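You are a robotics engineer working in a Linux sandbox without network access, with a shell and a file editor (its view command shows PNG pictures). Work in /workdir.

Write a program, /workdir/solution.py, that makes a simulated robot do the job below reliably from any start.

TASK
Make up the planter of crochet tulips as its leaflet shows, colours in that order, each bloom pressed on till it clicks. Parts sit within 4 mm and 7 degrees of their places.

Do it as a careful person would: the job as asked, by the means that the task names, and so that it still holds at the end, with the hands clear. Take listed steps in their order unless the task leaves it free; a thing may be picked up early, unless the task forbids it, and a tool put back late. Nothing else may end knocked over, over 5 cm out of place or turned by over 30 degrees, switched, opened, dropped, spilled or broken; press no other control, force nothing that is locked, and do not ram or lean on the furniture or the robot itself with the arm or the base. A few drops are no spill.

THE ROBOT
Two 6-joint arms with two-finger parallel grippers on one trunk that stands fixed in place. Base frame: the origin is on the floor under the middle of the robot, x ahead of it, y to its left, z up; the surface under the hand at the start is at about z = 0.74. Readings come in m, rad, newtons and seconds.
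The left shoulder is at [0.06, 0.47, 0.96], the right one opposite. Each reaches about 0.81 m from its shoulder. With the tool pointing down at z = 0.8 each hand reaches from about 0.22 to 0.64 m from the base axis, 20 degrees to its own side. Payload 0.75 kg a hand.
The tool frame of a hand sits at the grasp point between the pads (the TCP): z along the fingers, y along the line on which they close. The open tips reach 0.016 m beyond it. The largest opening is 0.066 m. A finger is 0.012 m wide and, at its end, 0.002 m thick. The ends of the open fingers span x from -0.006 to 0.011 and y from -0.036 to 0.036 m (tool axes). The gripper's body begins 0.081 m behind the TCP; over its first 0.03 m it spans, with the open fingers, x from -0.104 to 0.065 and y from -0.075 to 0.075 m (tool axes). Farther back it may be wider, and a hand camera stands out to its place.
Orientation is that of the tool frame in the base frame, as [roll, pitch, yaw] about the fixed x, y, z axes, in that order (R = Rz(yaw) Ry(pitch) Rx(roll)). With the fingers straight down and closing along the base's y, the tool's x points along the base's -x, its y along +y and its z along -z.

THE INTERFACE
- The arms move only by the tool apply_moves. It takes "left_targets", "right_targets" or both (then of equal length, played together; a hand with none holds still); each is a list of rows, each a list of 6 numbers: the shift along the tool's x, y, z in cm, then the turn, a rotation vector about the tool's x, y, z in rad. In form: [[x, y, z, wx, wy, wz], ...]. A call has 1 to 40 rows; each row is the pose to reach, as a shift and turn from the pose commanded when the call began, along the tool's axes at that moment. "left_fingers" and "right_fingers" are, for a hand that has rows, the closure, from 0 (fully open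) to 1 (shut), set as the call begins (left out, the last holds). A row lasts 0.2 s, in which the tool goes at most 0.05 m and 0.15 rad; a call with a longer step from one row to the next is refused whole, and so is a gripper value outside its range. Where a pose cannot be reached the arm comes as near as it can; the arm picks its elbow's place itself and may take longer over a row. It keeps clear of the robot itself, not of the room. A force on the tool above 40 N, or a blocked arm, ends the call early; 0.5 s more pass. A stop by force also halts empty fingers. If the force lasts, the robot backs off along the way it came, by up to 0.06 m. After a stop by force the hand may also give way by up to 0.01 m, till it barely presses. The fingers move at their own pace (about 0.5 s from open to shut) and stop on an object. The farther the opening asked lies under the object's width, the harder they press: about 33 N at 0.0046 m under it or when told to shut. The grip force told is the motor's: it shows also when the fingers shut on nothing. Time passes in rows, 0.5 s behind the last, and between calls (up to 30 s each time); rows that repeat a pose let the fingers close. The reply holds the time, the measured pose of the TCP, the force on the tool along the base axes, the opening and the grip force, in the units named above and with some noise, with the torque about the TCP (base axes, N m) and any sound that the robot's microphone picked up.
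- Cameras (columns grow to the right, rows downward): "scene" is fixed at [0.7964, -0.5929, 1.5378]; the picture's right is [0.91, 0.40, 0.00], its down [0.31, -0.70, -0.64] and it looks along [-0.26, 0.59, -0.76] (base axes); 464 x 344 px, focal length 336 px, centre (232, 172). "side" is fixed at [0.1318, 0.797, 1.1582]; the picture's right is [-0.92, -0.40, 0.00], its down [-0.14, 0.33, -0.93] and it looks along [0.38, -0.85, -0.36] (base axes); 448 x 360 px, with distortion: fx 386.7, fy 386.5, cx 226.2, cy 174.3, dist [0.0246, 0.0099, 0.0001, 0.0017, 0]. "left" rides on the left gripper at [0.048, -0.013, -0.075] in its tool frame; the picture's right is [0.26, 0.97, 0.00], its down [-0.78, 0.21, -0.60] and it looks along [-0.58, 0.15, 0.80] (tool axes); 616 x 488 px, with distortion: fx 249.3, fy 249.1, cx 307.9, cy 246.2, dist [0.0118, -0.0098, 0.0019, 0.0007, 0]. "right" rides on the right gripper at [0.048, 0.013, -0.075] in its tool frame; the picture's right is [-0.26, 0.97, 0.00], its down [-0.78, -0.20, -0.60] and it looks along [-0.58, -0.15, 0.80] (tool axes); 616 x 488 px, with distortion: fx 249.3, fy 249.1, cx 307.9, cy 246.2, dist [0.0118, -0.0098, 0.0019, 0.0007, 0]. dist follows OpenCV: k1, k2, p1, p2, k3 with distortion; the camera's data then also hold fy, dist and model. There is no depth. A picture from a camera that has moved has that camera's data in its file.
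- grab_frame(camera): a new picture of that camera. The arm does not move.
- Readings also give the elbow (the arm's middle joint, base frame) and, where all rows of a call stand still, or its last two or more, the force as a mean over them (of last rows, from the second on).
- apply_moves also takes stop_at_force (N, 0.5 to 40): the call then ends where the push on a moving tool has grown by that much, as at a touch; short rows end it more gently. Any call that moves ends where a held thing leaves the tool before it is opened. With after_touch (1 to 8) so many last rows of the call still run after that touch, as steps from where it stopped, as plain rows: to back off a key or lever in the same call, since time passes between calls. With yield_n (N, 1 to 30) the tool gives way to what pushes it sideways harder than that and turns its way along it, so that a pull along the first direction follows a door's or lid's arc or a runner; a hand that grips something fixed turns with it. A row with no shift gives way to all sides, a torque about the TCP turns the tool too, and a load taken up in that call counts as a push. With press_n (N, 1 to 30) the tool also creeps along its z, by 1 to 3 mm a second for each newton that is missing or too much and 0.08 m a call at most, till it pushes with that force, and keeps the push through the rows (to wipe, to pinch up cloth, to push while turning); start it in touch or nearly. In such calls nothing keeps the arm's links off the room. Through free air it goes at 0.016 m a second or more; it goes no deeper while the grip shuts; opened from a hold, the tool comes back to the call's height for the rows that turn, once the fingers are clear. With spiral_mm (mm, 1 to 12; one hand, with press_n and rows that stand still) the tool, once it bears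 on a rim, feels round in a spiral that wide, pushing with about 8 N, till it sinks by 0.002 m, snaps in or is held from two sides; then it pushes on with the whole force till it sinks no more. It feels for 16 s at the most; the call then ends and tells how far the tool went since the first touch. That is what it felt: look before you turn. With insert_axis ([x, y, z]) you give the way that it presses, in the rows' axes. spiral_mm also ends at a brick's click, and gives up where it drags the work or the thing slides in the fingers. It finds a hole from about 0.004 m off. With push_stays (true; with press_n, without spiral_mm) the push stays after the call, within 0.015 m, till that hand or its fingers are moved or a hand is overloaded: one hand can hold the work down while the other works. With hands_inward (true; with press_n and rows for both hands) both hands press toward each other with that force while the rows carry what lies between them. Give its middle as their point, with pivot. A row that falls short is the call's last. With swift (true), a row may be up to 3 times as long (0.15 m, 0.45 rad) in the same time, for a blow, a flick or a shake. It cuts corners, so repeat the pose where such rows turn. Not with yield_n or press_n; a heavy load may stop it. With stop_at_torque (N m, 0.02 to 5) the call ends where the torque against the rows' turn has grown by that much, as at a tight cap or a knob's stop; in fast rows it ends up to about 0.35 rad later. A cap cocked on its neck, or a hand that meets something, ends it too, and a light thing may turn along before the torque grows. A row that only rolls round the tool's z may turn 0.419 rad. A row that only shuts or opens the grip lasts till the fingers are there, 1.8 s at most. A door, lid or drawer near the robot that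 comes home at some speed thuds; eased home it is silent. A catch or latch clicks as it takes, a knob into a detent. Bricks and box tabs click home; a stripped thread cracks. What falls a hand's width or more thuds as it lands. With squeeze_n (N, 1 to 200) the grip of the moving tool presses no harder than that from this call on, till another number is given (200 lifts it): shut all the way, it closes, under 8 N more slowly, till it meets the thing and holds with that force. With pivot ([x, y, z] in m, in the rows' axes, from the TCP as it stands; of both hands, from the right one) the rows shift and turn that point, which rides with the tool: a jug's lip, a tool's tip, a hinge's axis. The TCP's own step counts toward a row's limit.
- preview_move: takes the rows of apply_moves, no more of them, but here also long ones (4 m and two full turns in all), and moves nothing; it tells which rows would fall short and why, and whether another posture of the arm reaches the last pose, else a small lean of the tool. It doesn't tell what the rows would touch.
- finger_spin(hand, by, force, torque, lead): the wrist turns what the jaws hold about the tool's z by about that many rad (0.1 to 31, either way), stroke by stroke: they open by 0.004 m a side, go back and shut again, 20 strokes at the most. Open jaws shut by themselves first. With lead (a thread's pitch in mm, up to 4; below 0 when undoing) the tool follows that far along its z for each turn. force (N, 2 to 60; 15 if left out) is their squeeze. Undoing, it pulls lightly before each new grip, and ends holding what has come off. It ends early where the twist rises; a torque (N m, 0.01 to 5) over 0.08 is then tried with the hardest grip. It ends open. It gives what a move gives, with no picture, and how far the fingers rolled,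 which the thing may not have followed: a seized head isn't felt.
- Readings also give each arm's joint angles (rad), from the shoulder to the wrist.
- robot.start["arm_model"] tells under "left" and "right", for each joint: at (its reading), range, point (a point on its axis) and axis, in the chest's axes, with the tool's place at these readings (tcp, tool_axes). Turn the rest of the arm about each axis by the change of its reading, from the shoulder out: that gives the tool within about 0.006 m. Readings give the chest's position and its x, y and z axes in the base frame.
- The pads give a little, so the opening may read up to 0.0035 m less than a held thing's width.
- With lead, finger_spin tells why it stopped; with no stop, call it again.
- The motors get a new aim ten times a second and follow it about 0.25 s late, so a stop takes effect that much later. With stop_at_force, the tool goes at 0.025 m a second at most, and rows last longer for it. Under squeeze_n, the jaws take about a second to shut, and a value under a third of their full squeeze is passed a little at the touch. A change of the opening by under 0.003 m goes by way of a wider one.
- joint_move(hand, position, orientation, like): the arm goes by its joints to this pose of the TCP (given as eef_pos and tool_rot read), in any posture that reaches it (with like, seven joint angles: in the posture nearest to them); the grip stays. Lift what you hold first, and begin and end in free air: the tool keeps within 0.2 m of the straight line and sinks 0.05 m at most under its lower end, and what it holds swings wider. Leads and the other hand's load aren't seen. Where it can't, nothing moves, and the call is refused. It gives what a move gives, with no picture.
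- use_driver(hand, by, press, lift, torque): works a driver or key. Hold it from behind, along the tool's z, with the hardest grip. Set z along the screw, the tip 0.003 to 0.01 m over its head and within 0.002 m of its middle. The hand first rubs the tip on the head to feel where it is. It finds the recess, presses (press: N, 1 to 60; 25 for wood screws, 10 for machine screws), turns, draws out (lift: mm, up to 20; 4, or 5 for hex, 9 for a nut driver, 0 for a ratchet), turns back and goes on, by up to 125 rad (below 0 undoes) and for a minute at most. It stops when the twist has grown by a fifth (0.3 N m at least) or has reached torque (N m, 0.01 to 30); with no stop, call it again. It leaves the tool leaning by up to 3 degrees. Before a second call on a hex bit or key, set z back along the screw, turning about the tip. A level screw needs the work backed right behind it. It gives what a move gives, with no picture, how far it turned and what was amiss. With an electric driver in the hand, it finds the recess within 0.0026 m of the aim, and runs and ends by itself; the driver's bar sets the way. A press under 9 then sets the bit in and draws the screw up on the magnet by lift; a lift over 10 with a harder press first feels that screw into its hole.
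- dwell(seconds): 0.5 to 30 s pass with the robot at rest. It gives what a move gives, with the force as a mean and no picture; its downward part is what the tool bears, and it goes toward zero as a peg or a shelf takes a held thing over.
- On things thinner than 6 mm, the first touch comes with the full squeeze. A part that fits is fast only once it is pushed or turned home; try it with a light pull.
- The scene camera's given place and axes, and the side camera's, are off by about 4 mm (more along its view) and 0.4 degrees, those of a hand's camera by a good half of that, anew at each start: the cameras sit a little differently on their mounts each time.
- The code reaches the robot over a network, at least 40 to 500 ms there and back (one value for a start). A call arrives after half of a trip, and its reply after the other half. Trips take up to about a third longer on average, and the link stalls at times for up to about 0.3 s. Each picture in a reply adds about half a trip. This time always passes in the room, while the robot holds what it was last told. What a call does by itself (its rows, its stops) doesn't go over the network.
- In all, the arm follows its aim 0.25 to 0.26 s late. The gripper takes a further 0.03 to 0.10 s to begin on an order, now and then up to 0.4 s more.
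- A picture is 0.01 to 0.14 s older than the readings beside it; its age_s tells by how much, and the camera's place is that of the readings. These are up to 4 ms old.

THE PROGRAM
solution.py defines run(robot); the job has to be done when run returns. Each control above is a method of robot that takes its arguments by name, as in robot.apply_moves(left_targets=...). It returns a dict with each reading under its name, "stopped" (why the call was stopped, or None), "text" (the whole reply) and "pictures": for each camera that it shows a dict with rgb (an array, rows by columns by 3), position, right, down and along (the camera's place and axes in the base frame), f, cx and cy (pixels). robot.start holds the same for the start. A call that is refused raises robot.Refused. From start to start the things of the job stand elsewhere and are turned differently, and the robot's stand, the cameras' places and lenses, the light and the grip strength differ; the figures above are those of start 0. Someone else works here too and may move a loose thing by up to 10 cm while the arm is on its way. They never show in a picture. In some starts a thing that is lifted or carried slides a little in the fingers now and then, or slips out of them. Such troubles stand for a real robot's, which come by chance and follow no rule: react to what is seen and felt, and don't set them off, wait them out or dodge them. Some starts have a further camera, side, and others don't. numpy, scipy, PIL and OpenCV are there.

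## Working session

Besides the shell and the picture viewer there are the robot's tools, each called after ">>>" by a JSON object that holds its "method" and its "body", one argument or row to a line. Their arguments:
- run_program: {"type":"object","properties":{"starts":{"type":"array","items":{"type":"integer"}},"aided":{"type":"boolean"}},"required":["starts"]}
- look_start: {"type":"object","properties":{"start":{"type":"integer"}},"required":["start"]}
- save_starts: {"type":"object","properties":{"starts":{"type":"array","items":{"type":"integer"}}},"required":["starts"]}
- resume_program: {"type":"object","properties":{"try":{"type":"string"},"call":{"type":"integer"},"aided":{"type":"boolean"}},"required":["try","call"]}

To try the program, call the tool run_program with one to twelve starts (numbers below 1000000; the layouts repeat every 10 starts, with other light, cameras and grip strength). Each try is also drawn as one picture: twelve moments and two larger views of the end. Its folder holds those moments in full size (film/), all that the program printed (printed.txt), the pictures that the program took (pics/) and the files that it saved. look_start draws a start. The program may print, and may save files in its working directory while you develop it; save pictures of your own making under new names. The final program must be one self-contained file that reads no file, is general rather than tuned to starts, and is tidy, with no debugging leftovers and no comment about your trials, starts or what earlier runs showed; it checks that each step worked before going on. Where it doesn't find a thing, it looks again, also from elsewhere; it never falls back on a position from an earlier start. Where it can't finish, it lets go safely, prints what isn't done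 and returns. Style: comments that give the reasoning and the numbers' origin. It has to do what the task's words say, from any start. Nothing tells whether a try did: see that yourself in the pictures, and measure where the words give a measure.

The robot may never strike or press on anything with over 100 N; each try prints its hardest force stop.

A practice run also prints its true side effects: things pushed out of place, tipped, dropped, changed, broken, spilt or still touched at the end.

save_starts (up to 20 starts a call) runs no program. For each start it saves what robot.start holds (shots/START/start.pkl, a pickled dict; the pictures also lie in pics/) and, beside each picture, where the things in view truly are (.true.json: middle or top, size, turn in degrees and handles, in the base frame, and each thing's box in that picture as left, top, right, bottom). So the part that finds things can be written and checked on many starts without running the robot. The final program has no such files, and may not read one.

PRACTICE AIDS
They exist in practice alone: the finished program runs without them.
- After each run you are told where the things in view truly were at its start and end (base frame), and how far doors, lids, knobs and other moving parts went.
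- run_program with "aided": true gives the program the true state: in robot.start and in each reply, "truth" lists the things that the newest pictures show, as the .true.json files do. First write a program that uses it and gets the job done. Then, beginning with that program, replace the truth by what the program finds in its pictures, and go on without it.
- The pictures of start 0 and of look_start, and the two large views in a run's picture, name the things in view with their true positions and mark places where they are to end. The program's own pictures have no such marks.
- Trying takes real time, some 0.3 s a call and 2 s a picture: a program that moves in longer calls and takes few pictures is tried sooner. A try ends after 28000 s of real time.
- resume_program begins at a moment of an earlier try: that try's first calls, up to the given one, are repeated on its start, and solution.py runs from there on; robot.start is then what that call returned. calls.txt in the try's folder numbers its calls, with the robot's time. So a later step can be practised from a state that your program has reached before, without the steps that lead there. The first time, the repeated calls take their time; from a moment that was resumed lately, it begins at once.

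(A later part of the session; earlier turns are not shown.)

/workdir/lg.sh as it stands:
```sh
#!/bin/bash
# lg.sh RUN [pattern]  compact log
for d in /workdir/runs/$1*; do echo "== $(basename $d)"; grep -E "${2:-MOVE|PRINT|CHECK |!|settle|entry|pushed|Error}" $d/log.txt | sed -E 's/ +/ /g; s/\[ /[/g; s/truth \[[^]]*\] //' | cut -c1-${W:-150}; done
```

>>> {"method": "run_program", "body": {
  "starts": [3,7,2,8],
  "aided": true
}}

```text
start 3: the program ran to its end; ended at 654 s after 310 calls; force stops 0; side effects: tulip stem4 is still touched; picture: runs/044_start3/film.png
truly, at the start (base frame, m): clay planter middle [0.614, 0.125, 0.763], turned -92.0 degrees; soil pad middle [0.444, 0.073, 0.766], turned 88.0 degrees; tulip stem middle [0.442, 0.348, 0.814], turned -96.0 degrees; leaf pair middle [0.43, 0.582, 0.776], turned -70.0 degrees; tulip stem middle [0.481, 0.343, 0.814], turned -96.0 degrees; leaf pair middle [0.449, 0.494, 0.776], turned -157.0 degrees; tulip stem middle [0.527, 0.337, 0.814], turned -96.0 degrees; leaf pair middle [0.782, 0.479, 0.776], turned 158.0 degrees; tulip stem middle [0.565, 0.334, 0.814], turned -96.0 degrees; leaf pair middle [0.713, 0.41, 0.776], turned 2.0 degrees; tulip stem middle [0.608, 0.327, 0.814], turned -96.0 degrees; leaf pair middle [0.555, 0.427, 0.776], turned -130.0 degrees; crochet toadstool middle [0.517, 0.222, 0.769], turned -120.0 degrees; tulip bloom middle [0.282, 0.041, 0.76], turned 172.0 degrees; tulip bloom middle [0.726, -0.18, 0.76], turned 17.0 degrees; tulip bloom middle [0.49, -0.265, 0.76], turned 145.0 degrees
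truly, at the end (base frame, m): clay planter middle [0.613, 0.125, 0.763], turned -92.0 degrees; soil pad middle [0.614, 0.126, 0.774], turned 89.0 degrees; tulip stem middle [0.621, 0.05, 0.843], turned -152.0 degrees; leaf pair middle [0.43, 0.582, 0.776], turned -70.0 degrees; tulip stem middle [0.605, 0.101, 0.831], turned -137.0 degrees; leaf pair middle [0.449, 0.494, 0.776], turned -157.0 degrees; tulip stem middle [0.623, 0.151, 0.831], turned -176.0 degrees; leaf pair middle [0.782, 0.479, 0.776], turned 158.0 degrees; tulip stem middle [0.296, 0.474, 1.044], turned -128.0 degrees; leaf pair middle [0.713, 0.41, 0.776], turned 2.0 degrees; tulip stem middle [0.608, 0.329, 0.814], turned -96.0 degrees; leaf pair middle [0.555, 0.427, 0.776], turned -130.0 degrees; crochet toadstool middle [0.459, 0.271, 0.752], turned -130.0 degrees; tulip bloom middle [0.282, 0.041, 0.76], turned 172.0 degrees; tulip bloom middle [0.726, -0.18, 0.76], turned 17.0 degrees; tulip bloom middle [0.49, -0.265, 0.76], turned 145.0 degrees
The leaflet shows, from the left: red, yellow, purple, white, pink
The toadstool has left its place.
Trouble: the right arm has no place to watch from.
Trouble: the right arm has no place to watch from.
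Trouble: the right arm has no place to watch from.
Trouble: the right arm has no place to watch from.
Giving up: too much went wrong

start 7: the program crashed; ended at 1079 s after 519 calls; force stops 0; side effects: none; picture: runs/044_start7/film.png
truly, at the start (base frame, m): clay planter middle [0.566, -0.049, 0.763], turned -90.0 degrees; soil pad middle [0.37, -0.101, 0.766], turned 90.0 degrees; tulip stem middle [0.484, 0.203, 0.814], turned -95.0 degrees; leaf pair middle [0.315, 0.316, 0.776], turned 87.0 degrees; tulip stem middle [0.523, 0.198, 0.814], turned -95.0 degrees; leaf pair middle [0.417, 0.376, 0.776], turned -30.0 degrees; tulip stem middle [0.569, 0.193, 0.814], turned -95.0 degrees; leaf pair middle [0.758, 0.277, 0.776], turned 51.0 degrees; tulip stem middle [0.607, 0.192, 0.814], turned -95.0 degrees; leaf pair middle [0.209, 0.154, 0.776], turned -130.0 degrees; tulip stem middle [0.65, 0.185, 0.814], turned -95.0 degrees; leaf pair middle [0.641, 0.388, 0.776], turned -10.0 degrees; crochet toadstool middle [0.557, 0.272, 0.769], turned 133.0 degrees; tulip bloom middle [0.488, -0.346, 0.76], turned -44.0 degrees; tulip bloom middle [0.443, -0.244, 0.76], turned -79.0 degrees; tulip bloom middle [0.639, -0.07, 0.76], turned 5.0 degrees
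truly, at the end (base frame, m): clay planter middle [0.328, -0.026, 0.763], turned -105.0 degrees; soil pad middle [0.329, -0.027, 0.774], turned 75.0 degrees; tulip stem middle [0.318, -0.102, 0.843], turned 147.0 degrees; leaf pair middle [0.315, 0.316, 0.776], turned 87.0 degrees; tulip stem middle [0.315, -0.049, 0.831], turned 133.0 degrees; leaf pair middle [0.37, 0.09, 0.836], turned -105.0 degrees; tulip stem middle [0.344, -0.005, 0.832], turned 129.0 degrees; leaf pair middle [0.345, -0.005, 0.836], turned 76.0 degrees; tulip stem middle [0.344, 0.048, 0.843], turned 119.0 degrees; leaf pair middle [0.209, 0.154, 0.776], turned -130.0 degrees; tulip stem middle [0.37, 0.091, 0.821], turned 177.0 degrees; leaf pair middle [0.641, 0.388, 0.776], turned -10.0 degrees; crochet toadstool middle [0.557, 0.272, 0.769], turned 133.0 degrees; tulip bloom middle [0.488, -0.346, 0.76], turned -44.0 degrees; tulip bloom middle [0.337, -0.321, 0.76], turned -134.0 degrees; tulip bloom middle [0.639, -0.07, 0.76], turned 5.0 degrees
  File "<frozen runpy>", line 88, in _run_code
  File "solution.py", line 2703, in run
    job.work(); print('END done=%d/17'%sum(x.done for x in job.slots))
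    ~~~~~~~~^^
  File "solution.py", line 2524, in work
    if not self.advance() and self.inspect():
           ~~~~~~~~~~~~^^
  File "solution.py", line 2638, in advance
    def advance(s): checkpoint(s); dump_views(); return super().advance()
                                                        ~~~~~~~~~~~~~~~^^
  File "solution.py", line 2490, in advance
    self.fill(step)
    ~~~~~~~~~^^^^^^
  File "solution.py", line 2458, in fill
    return self.carry_out(move, part, slot)
           ~~~~~~~~~~~~~~^^^^^^^^^^^^^^^^^^
  File "solution.py", line 2645, in carry_out
    super().carry_out(m,part,slot)
    ~~~~~~~~~~~~~~~~~^^^^^^^^^^^^^
  File "solution.py", line 2432, in carry_out
    self.take(part, move)
    ~~~~~~~~~^^^^^^^^^^^^
  File "solution.py", line 1990, in take
    self.grasp(part, move)
    ~~~~~~~~~~^^^^^^^^^^^^
  File "solution.py", line 1964, in grasp
    self.go(arm, arm.chain.solve(backed_off(move.source @ hold.tool, kind.approach)), hold.opening(WIDE))
    ~~~~~~~^^^^^^^^^^^^^^^^^^^^^^^^^^^^^^^^^^^^^^^^^^^^^^^^^^^^^^^^^^^^^^^^^^^^^^^^^^^^^^^^^^^^^^^^^^^^^^
  File "solution.py", line 1758, in go
    arm.follow(space.route(arm.q, q, arm.opening, arm.load))
    ~~~~~~~~~~^^^^^^^^^^^^^^^^^^^^^^^^^^^^^^^^^^^^^^^^^^^^^^
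  File "solution.py", line 837, in follow
    self.send(np.vstack([aims, aims[-1], aims[-1]] + [self.aims(path[-1])] * relax))
    ~~~~~~~~~^^^^^^^^^^^^^^^^^^^^^^^^^^^^^^^^^^^^^^^^^^^^^^^^^^^^^^^^^^^^^^^^^^^^^^^
  File "solution.py", line 814, in send
    self._rows(self.chain.nominal(aims[first:first + 40]))
    ~~~~~~~~~~^^^^^^^^^^^^^^^^^^^^^^^^^^^^^^^^^^^^^^^^^^^^
  File "solution.py", line 789, in _rows
    reply = self.link.call("apply_moves", **options, **{
        self.side + "_targets": np.c_[rows.p * 100, rotvec_of(rows.R).round(9)].tolist()})
  File "solution.py", line 2563, in _logged
    r=_call(self,name,**k)
  File "solution.py", line 953, in call
    reply = getattr(self.robot, name)(**arguments)
           ~~~~~~~~~~~~^^
Refused: row 6 steps farther than a row can; nothing moved

start 2: the program ran to its end; ended at 1841 s after 813 calls; force stops 0; side effects: none; picture: runs/044_start2/film.png
truly, at the start (base frame, m): clay planter middle [0.444, 0.168, 0.763], turned 176.0 degrees; soil pad middle [0.441, -0.073, 0.766], turned 21.0 degrees; tulip stem middle [0.45, 0.268, 0.814], turned -87.0 degrees; leaf pair middle [0.233, 0.22, 0.776], turned -113.0 degrees; tulip stem middle [0.489, 0.269, 0.814], turned -87.0 degrees; leaf pair middle [0.614, 0.403, 0.776], turned -87.0 degrees; tulip stem middle [0.535, 0.269, 0.814], turned -87.0 degrees; leaf pair middle [0.663, 0.153, 0.776], turned -31.0 degrees; tulip stem middle [0.573, 0.273, 0.814], turned -87.0 degrees; leaf pair middle [0.483, 0.363, 0.776], turned 136.0 degrees; tulip stem middle [0.617, 0.272, 0.814], turned -87.0 degrees; leaf pair middle [0.764, 0.476, 0.776], turned 132.0 degrees; crochet toadstool middle [0.712, 0.357, 0.769], turned 106.0 degrees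; tulip bloom middle [0.592, 0.06, 0.76], turned 83.0 degrees; tulip bloom middle [0.677, -0.156, 0.76], turned -151.0 degrees; tulip bloom middle [0.576, -0.259, 0.76], turned 87.0 degrees
truly, at the end (base frame, m): clay planter middle [0.384, 0.041, 0.763], turned 177.0 degrees; soil pad middle [0.384, 0.04, 0.774], turned -4.0 degrees; tulip stem middle [0.46, 0.043, 0.843], turned 104.0 degrees; leaf pair middle [0.26, 0.055, 0.836], turned -6.0 degrees; tulip stem middle [0.409, 0.031, 0.831], turned -115.0 degrees; leaf pair middle [0.409, 0.031, 0.836], turned 176.0 degrees; tulip stem middle [0.361, 0.049, 0.832], turned 132.0 degrees; leaf pair middle [0.459, 0.043, 0.836], turned -4.0 degrees; tulip stem middle [0.31, 0.034, 0.843], turned -139.0 degrees; leaf pair middle [0.309, 0.036, 0.836], turned -4.0 degrees; tulip stem middle [0.26, 0.056, 0.821], turned 144.0 degrees; leaf pair middle [0.36, 0.051, 0.836], turned -2.0 degrees; crochet toadstool middle [0.509, 0.024, 0.809], turned 39.0 degrees; tulip bloom middle [0.26, 0.056, 0.897], turned 75.0 degrees; tulip bloom middle [0.311, 0.031, 0.919], turned -82.0 degrees; tulip bloom middle [0.363, 0.049, 0.907], turned 123.0 degrees
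The leaflet shows, from the left: red, yellow, purple, white, pink
END done=17/17

start 8: the program ran to its end; ended at 1904 s after 995 calls; force stops 0; side effects: none; picture: runs/044_start8/film.png
truly, at the start (base frame, m): clay planter middle [0.552, -0.06, 0.763], turned 96.0 degrees; soil pad middle [0.445, 0.05, 0.766], turned -90.0 degrees; tulip stem middle [0.471, 0.261, 0.814], turned -94.0 degrees; leaf pair middle [0.522, 0.429, 0.776], turned 74.0 degrees; tulip stem middle [0.51, 0.258, 0.814], turned -94.0 degrees; leaf pair middle [0.532, 0.152, 0.776], turned 177.0 degrees; tulip stem middle [0.556, 0.253, 0.814], turned -94.0 degrees; leaf pair middle [0.292, 0.219, 0.776], turned 61.0 degrees; tulip stem middle [0.594, 0.252, 0.814], turned -94.0 degrees; leaf pair middle [0.623, 0.383, 0.776], turned -104.0 degrees; tulip stem middle [0.637, 0.246, 0.814], turned -94.0 degrees; leaf pair middle [0.382, 0.434, 0.776], turned 154.0 degrees; crochet toadstool middle [0.676, 0.141, 0.769], turned -6.0 degrees; tulip bloom middle [0.674, -0.175, 0.76], turned 35.0 degrees; tulip bloom middle [0.384, -0.167, 0.76], turned -82.0 degrees; tulip bloom middle [0.674, 0.052, 0.76], turned -55.0 degrees
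truly, at the end (base frame, m): clay planter middle [0.305, -0.026, 0.763], turned 80.0 degrees; soil pad middle [0.306, -0.028, 0.774], turned -100.0 degrees; tulip stem middle [0.301, -0.104, 0.844], turned 136.0 degrees; leaf pair middle [0.302, -0.103, 0.836], turned 82.0 degrees; tulip stem middle [0.294, -0.052, 0.832], turned 124.0 degrees; leaf pair middle [0.337, 0.094, 0.836], turned 84.0 degrees; tulip stem middle [0.319, -0.005, 0.831], turned 114.0 degrees; leaf pair middle [0.295, -0.051, 0.836], turned 80.0 degrees; tulip stem middle [0.31, 0.046, 0.843], turned 97.0 degrees; leaf pair middle [0.311, 0.048, 0.836], turned -103.0 degrees; tulip stem middle [0.337, 0.095, 0.822], turned 137.0 degrees; leaf pair middle [0.319, -0.005, 0.836], turned 81.0 degrees; crochet toadstool middle [0.276, -0.149, 0.809], turned 160.0 degrees; tulip bloom middle [0.338, 0.096, 0.897], turned 63.0 degrees; tulip bloom middle [0.307, 0.045, 0.919], turned 176.0 degrees; tulip bloom middle [0.319, -0.005, 0.907], turned -7.0 degrees
The leaflet shows, from the left: red, yellow, purple, white, pink
Trouble: the pad did not go in.
END done=16/17
```

```bash
cd /workdir; W=190 ./lg.sh 044_start8 'MOVE|PRINT|CHECK |tip|!' | grep -v CHECKPOINT | cut -c1-175 | head -100
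```

```text
== 044_start8
[66 122s] PRINT The leaflet shows, from the left: red, yellow, purple, white, pink
[66 122s] MOVE yellow bloom right 2.8 from [38.7 -16.6] rest [34.7 -32. ] h-50 t35 at [0. 0. 24.]
[87 194s] MOVE pink bloom right 3.3 from [37.9 -0.8] rest [53.3 -35. ] h-80 t35 at [0. 0. 24.]
[107 233s] MOVE pad left 3.5 from [44.7 5. ] rest [59.2 50.8] h-18 t10 at [0. 0. 42.]
[129 279s] MOVE drag right [30. -2. 74.]
[145 320s] MOVE pad left 1.2 from [59.3 50.8] slot 0 [30.6 -2.3] h-100 t10 at [0. 0. 42.]
[163 370s] tip [-0.5 1.7 -0.9] [0.2 0.2 -0. ] [1.3, -0.8, 1.8]
[166 375s] tip [0.3 -1.5 -1.4] [-0.1 0.1 -0.1] [-0.3, 0.1, 1.1]
[170 382s] tip [-2. 0.8 -3.7] [-0.1 0.1 0.1] [1.6, -0.7, 1.6]
[171 384s] tip [-1.7 -1.2 -1.3] [-0.3 0.2 -0.2] [-5.2, 10.4, -0.7]
[172 385s] tip [0.2 0.8 -0.8] [0.1 0. -0. ] [-1.8, 3.8, 2.8]
[173 387s] tip [0.6 -1.7 -1.7] [-0. 0.2 -0.1] [6.2, -11.5, -4.4]
[180 397s] PRINT Trouble: the pad did not go in.
[182 409s] MOVE pad left 1.1 from [30.7 -2.6] slot 0 [30.8 -2.5] h-98 t10 at [0.7 -0.7 42.7]
[189 431s] tip [-1.5 1.3 -1.5] [0.1 0. 0.1] [5.8, -10.7, -3.2]
[192 435s] tip [-0.5 1.3 0.7] [0.1 -0.1 0.1] [-0.6, 0.5, 1.6]
[196 442s] tip [1.3 0.8 0.5] [0.1 -0.2 -0.1] [4.2, -10.6, -4.5]
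[197 444s] tip [1.5 -0.5 0.9] [0.2 -0.3 -0.1] [-6.0, 6.5, 1.4]
[198 445s] tip [1.4 -1.6 0.9] [-0. -0.3 -0.2] [-4.5, 5.9, 0.9]
[199 447s] tip [0.8 -2.1 -0.9] [-0.3 -0. -0.2] [-6.0, 8.2, 0.9]
[211 459s] CHECK 0 pad True True [-0.2 0.8 -0.4] [0. -0.8 0. ] d[-2.7 0.3 -0.2] yaw-100.0 tilt0 z[0.748, 0.8]
[212 465s] MOVE stem left 0.0 from [47.1 26. ] slot 5 [30.3 -10.1] h-99 t38 at [0. 0. 54.]
[248 528s] CHECK 5 stem True True [0.9 0.1 0. ] [0.4 -0.1 0. ] d[-3.6 -1.7 0.1] yaw130.0 tilt1 z[0.776, 0.911]
[249 534s] MOVE stem left 0.4 from [51.3 25.7] slot 4 [29.6 -4.8] h-114 t38 at [0. 0. 70.]
[289 606s] CHECK 4 stem True True [1.4 1.3 0. ] [0.9 -1.1 0. ] d[-3.1 -1.6 0.7] yaw124.0 tilt2 z[0.764, 0.899]
[290 612s] MOVE stem left 0.4 from [55.5 25.5] slot 3 [32.1 -0.3] h-129 t38 at [0. 0. 70.]
[334 697s] CHECK 3 stem True True [-0.6 0.7 0. ] [-0.6 0.9 -0. ] d[-2.9 -0.3 0.8] yaw112.0 tilt1 z[0.764, 0.899]
[335 704s] MOVE stem left 0.0 from [59.7 25.2] slot 2 [31.4 4.9] h-143 t38 at [0. 0. 54.]
[372 768s] CHECK 2 stem True True [0.1 -0.2 0. ] [-0.1 0.1 -0. ] d[-1.9 0.8 0.9] yaw97.0 tilt1 z[0.776, 0.911]
[373 774s] MOVE stem left 0.5 from [63.9 24.9] slot 1 [33.8 9.4] h-114 t45 at [0. 0. 70.]
[408 836s] CHECK 1 stem True True [0.9 1.1 0. ] [0.2 0.4 -0. ] d[-2.9 -1.6 0.6] yaw132.0 tilt0 z[0.754, 0.889]
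[409 843s] MOVE leaf pair left 1.5 from [53.4 15.3] slot 6 [33.9 9.7] h170 t25 at [-0. 0. 17.]
[444 899s] CHECK 6 leaf pair True False [0.1 -0.1 3. ] [-0. 1.2 0.3] d[-1.3 0.2 -1.9] yaw80.0 tilt0 z[0.8, 0.872]
[445 904s] MOVE adjust leaf pair
[461 922s] CHECK 6 leaf pair True False [-0.6 0.4 5.7] [0.1 1.2 3.9] d[-5.5 0.8 -4.7] yaw84.0 tilt0 z[0.8, 0.872]
[461 922s] MOVE adjust leaf pair
[483 949s] CHECK 6 leaf pair True False [-0.5 0.4 4.8] [0.2 1.2 -2.8] d[-3.7 0.8 -3.7] yaw77.0 tilt0 z[0.8, 0.872]
[483 949s] MOVE adjust leaf pair
[505 984s] CHECK 6 leaf pair True True [0.2 -0.7 2.6] [0.6 0.7 3.7] d[-1. -0.8 -1.5] yaw84.0 tilt0 z[0.8, 0.872]
[505 984s] MOVE leaf pair left 2.1 from [38.3 43.4] slot 8 [32.1 -0.2] h-10 t52 at [0. 0. 17.]
[540 1040s] CHECK 8 leaf pair True True [0.4 -0.9 2.1] [0.3 0.2 1.1] d[-0.9 -1.2 -1.5] yaw81.0 tilt0 z[0.8, 0.872]
[541 1047s] MOVE leaf pair left 4.0 from [52.4 43. ] slot 10 [30.4 -10.1] h-9 t40 at [0. 0. 17.]
[581 1119s] CHECK 10 leaf pair True False [0.1 0.2 3. ] [0.3 0.1 0.2] d[-1.4 -0.8 -2.9] yaw80.0 tilt0 z[0.8, 0.872]
[582 1125s] MOVE adjust leaf pair
[599 1157s] CHECK 10 leaf pair True False [0.9 0.3 1.2] [-0. 0.8 10.8] d[-2.5 -0.1 -1. ] yaw90.0 tilt0 z[0.8, 0.872]
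[599 1157s] MOVE adjust leaf pair
[621 1193s] CHECK 10 leaf pair True True [0.8 0.7 1.2] [0.5 0.5 1.8] d[-2.2 -1.2 -1.1] yaw82.0 tilt0 z[0.8, 0.872]
[621 1193s] MOVE leaf pair left 4.2 from [62.4 38.4] slot 7 [31.4 4.9] h-22 t52 at [0. 0. 17.]
[657 1254s] CHECK 7 leaf pair True True [0.1 0.8 1.8] [-0. -0.5 -2.2] d[-0.9 -1.1 -0.8] yaw-103.0 tilt0 z[0.8, 0.872]
[658 1260s] MOVE leaf pair left 4.8 from [29.4 21.8] slot 9 [29.7 -4.9] h-8 t25 at [-0. 0. 17.]
[692 1314s] CHECK 9 leaf pair True True [0.2 0.3 2.6] [0. 0.5 -0.2] d[-1.5 -0.1 -2. ] yaw80.0 tilt0 z[0.8, 0.872]
[693 1320s] MOVE red bloom right 0.3 from [67.6 -17.3] slot 11 [33.6 9.5] h49 t35 at [0. 0. 24.]
[741 1398s] CHECK 11 red bloom True False [1. 0.6 0.8] [-0.8 0.5 -0. ] d[-1. -1.2 -0.1] yaw64.0 tilt0 z[0.877, 0.917]
[742 1404s] MOVE adjust red bloom
[749 1424s] ! apply_moves ['heard: snap']
[765 1440s] CHECK 11 red bloom True False [0.1 0.4 2.8] [-0.5 -0.2 -0. ] d[-2.8 -0.9 -2.1] yaw63.0 tilt0 z[0.877, 0.917]
[765 1440s] MOVE adjust red bloom
[787 1467s] CHECK 11 red bloom True False [1.6 0.8 2.4] [-0.8 0.8 -0. ] d[-2.7 -0.4 -1.7] yaw64.0 tilt1 z[0.877, 0.918]
[787 1467s] MOVE adjust red bloom
[809 1492s] CHECK 11 red bloom True False [1.1 1.1 2.5] [-0.9 0.5 -0. ] d[-2. -0.7 -1.7] yaw63.0 tilt1 z[0.877, 0.917]
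[809 1492s] MOVE yellow bloom right 0.0 from [34.5 -32. ] slot 12 [31.3 5. ] h80 t35 at [0. 0. 24.]
[830 1539s] ! apply_moves ['heard: snap']
[838 1550s] CHECK 12 yellow bloom True True [-3.1 -1.2 0.9] [0.5 -1.3 0. ] d[-1.6 -1.6 -0.2] yaw176.0 tilt2 z[0.898, 0.94]
[839 1555s] MOVE purple bloom left 7.5 from [67.6 5.3] slot 13 [31.9 -0.3] h19 t56 at [0. 0. 28.]
[860 1601s] ! apply_moves ['heard: snap']
[867 1609s] CHECK 13 purple bloom True True [0.8 -1.6 0.6] [1. 0.5 0. ] d[-1.5 -0.9 -0.4] yaw-7.0 tilt0 z[0.887, 0.927]
[868 1615s] MOVE white bloom right 0.0 from [44. -32.2] slot 14 [29.6 -4.8] h95 t35 at [0. 0. 24.]
[888 1657s] ! apply_moves ['heard: snap']
[893 1663s] CHECK 14 white bloom True True [-0.4 -3. 0.6] [1.6 0.2 0. ] d[24.1 47.2 -0.4] yaw-7.0 tilt0 z[0.887, 0.927]
[894 1669s] MOVE pink bloom right 0.0 from [53.3 -35. ] slot 15 [30.3 -10.1] h95 t35 at [0. 0. 24.]
[917 1721s] ! apply_moves ['heard: snap']
[923 1728s] CHECK 15 pink bloom True True [-0.3 -4.4 0.7] [2.1 0.1 0. ] d[17. 100.7 -12.9] yaw-7.0 tilt0 z[0.887, 0.927]
[924 1734s] MOVE toadstool left 8.6 from [67.8 14.2] rest [44.9 -11.9] h-86 t35 at [0. 0. 44.]
[944 1776s] MOVE toadstool right 0.9 from [45.1 -11.9] slot 16 [27.9 -14.8] h125 t65 at [0. 0. 44.]
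[978 1838s] CHECK 16 toadstool True True [0.3 0.1 1.7] [-0.7 -0.1 -0. ] d[-3.4 -0.3 -2.5] yaw160.0 tilt0 z[0.78, 0.839]
[994 1894s] CHECK 0 pad False True [-0.3 0.8 -0.4] [0. -0.8 0. ] d[-2.7 -0.5 0.4] yaw-100.0 tilt0 z[0.748, 0.8]
[994 1894s] CHECK 1 stem True True [-0.4 -0.7 0. ] [-1.1 1.7 -0. ] d[-2. -0.2 1.6] yaw137.0 tilt1 z[0.754, 0.889]
[994 1894s] CHECK 2 stem True True [0.7 0.5 0. ] [1.3 -1.8 0. ] d[-1.6 -1.1 0.6] yaw97.0 tilt3 z[0.776, 0.911]
[994 1894s] CHECK 3 stem True True [-0.3 0.1 0. ] [0.1 0.4 -0. ] d[-1.6 -1.1 0.2] yaw114.0 tilt0 z[0.764, 0.899]
[994 1894s] CHECK 4 stem True True [-0.7 0.6 0. ] [0.8 0.3 0. ] d[-1.6 -1.3 1.1] yaw124.0 tilt1 z[0.764, 0.899]
[994 1894s] CHECK 5 stem True True [-0.1 1. 0. ] [1.5 -0.3 0. ] d[-1.7 -0.8 0.8] yaw136.0 tilt2 z[0.776, 0.911]
[994 1894s] CHECK 6 leaf pair True True [1.2 -0.3 1.9] [0.2 0.4 3.9] d[-1.8 -0.3 -0.8] yaw84.0 tilt0 z[0.8, 0.872]
[994 1894s] CHECK 7 leaf pair True True [0.1 0.2 1.8] [0.5 0.2 -2.5] d[-2.3 -0.1 -0.8] yaw-103.0 tilt0 z[0.8, 0.872]
[994 1894s] CHECK 8 leaf pair True True [0.8 -0.1 1.6] [0.2 0.3 0.7] d[-2.2 -0.9 -0.9] yaw81.0 tilt0 z[0.8, 0.872]
[994 1894s] CHECK 9 leaf pair True True [0.3 0.6 1. ] [0.3 0.2 -0.5] d[-1.4 -1.1 -0.4] yaw80.0 tilt0 z[0.8, 0.872]
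[994 1894s] CHECK 10 leaf pair True True [-0.2 0.3 0.9] [0.3 0.6 2. ] d[-1.4 -0.8 -0.6] yaw82.0 tilt0 z[0.8, 0.872]
[994 1894s] CHECK 11 red bloom True False [3. 1.1 2.1] [-0.6 2.1 -0. ] d[-2.6 -0.4 -1.3] yaw63.0 tilt1 z[0.877, 0.918]
[994 1894s] CHECK 12 yellow bloom True True [-3.2 -3. 1.1] [1.5 -2.1 0. ] d[-1.4 -0.1 -0.3] yaw176.0 tilt3 z[0.898, 0.94]
[994 1894s] CHECK 13 purple bloom True True [0.5 -0.4 1.1] [0.1 0.7 -0. ] d[-1.4 -1.2 -0.8] yaw-7.0 tilt0 z[0.887, 0.927]
[994 1894s] CHECK 14 white bloom True True [-0.4 -1.2 0.6] [0.6 -0.1 0. ] d[24.1 46.4 -0.3] yaw-7.0 tilt0 z[0.887, 0.927]
[994 1894s] CHECK 15 pink bloom True True [-0.7 -2.7 0.2] [1.6 0.3 0. ] d[17. 100.2 -12.2] yaw-7.0 tilt0 z[0.887, 0.927]
[994 1894s] CHECK 16 toadstool True True [0.4 0.5 1.3] [-0.6 -1.2 0. ] d[-2.9 -0.7 -2.1] yaw160.0 tilt0 z[0.78, 0.839]
[994 1894s] PRINT END done=16/17
```

View /workdir/runs/044_start8/film.png

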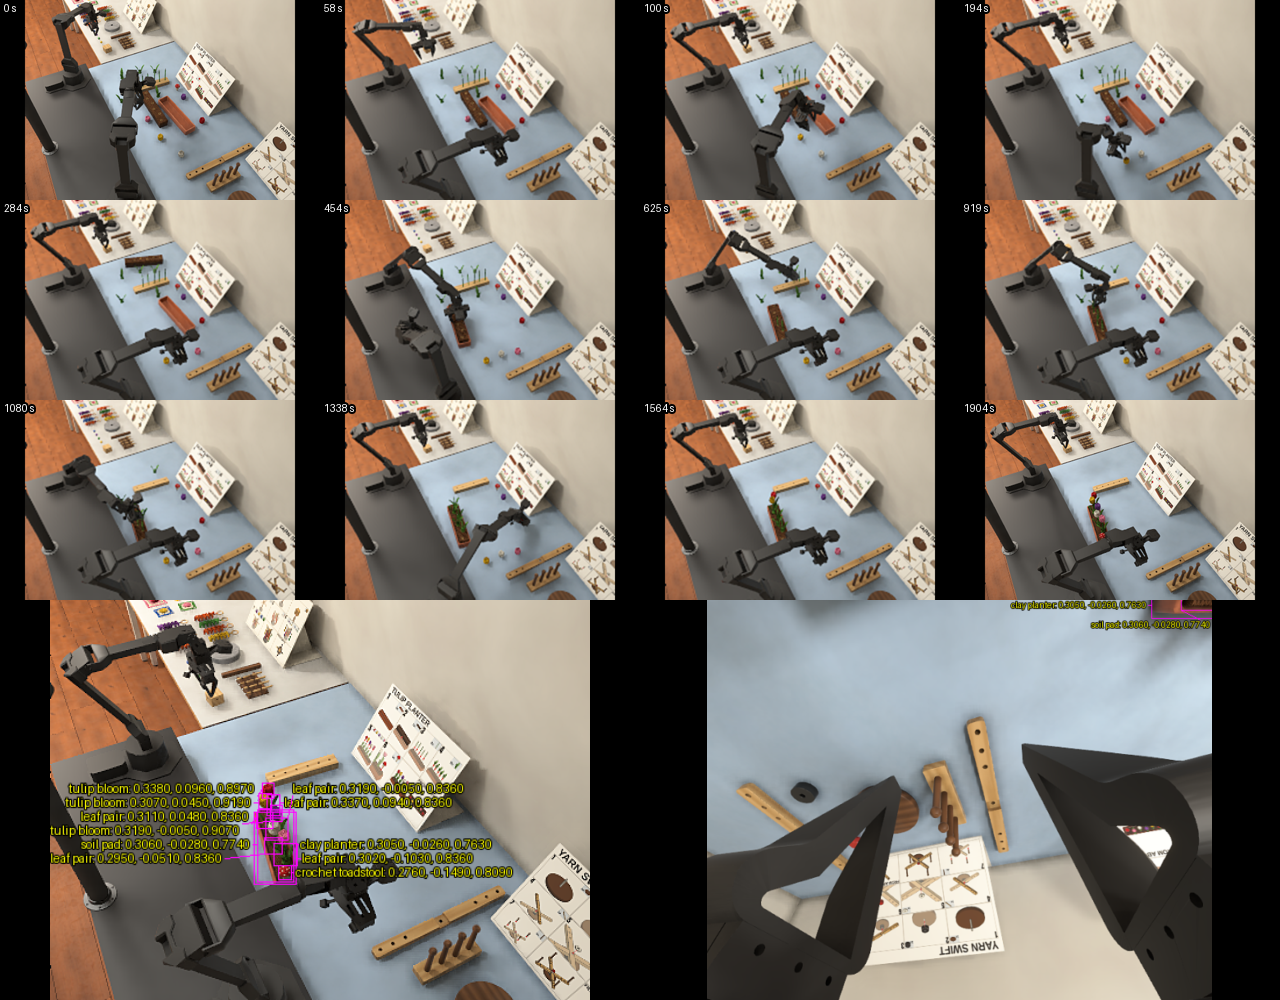

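```bash
cd /workdir && ls runs | tail -12 && wc -l src/*.py
```

```text
039_start6
040_start6
041_start6
042_start6
043_start2
043_start3
043_start5
043_start7
044_start2
044_start3
044_start7
044_start8
   286 src/10_kinematics.py
    45 src/15_colours.py
   140 src/17_shapes.py
   225 src/20_calibration.py
   263 src/30_arm.py
   154 src/40_fitting.py
   191 src/42_kinds.py
   131 src/45_finding.py
   269 src/50_planning.py
   196 src/60_bench.py
   275 src/70_handling.py
   242 src/80_job.py
   136 src/85_run.py
  2553 total
```

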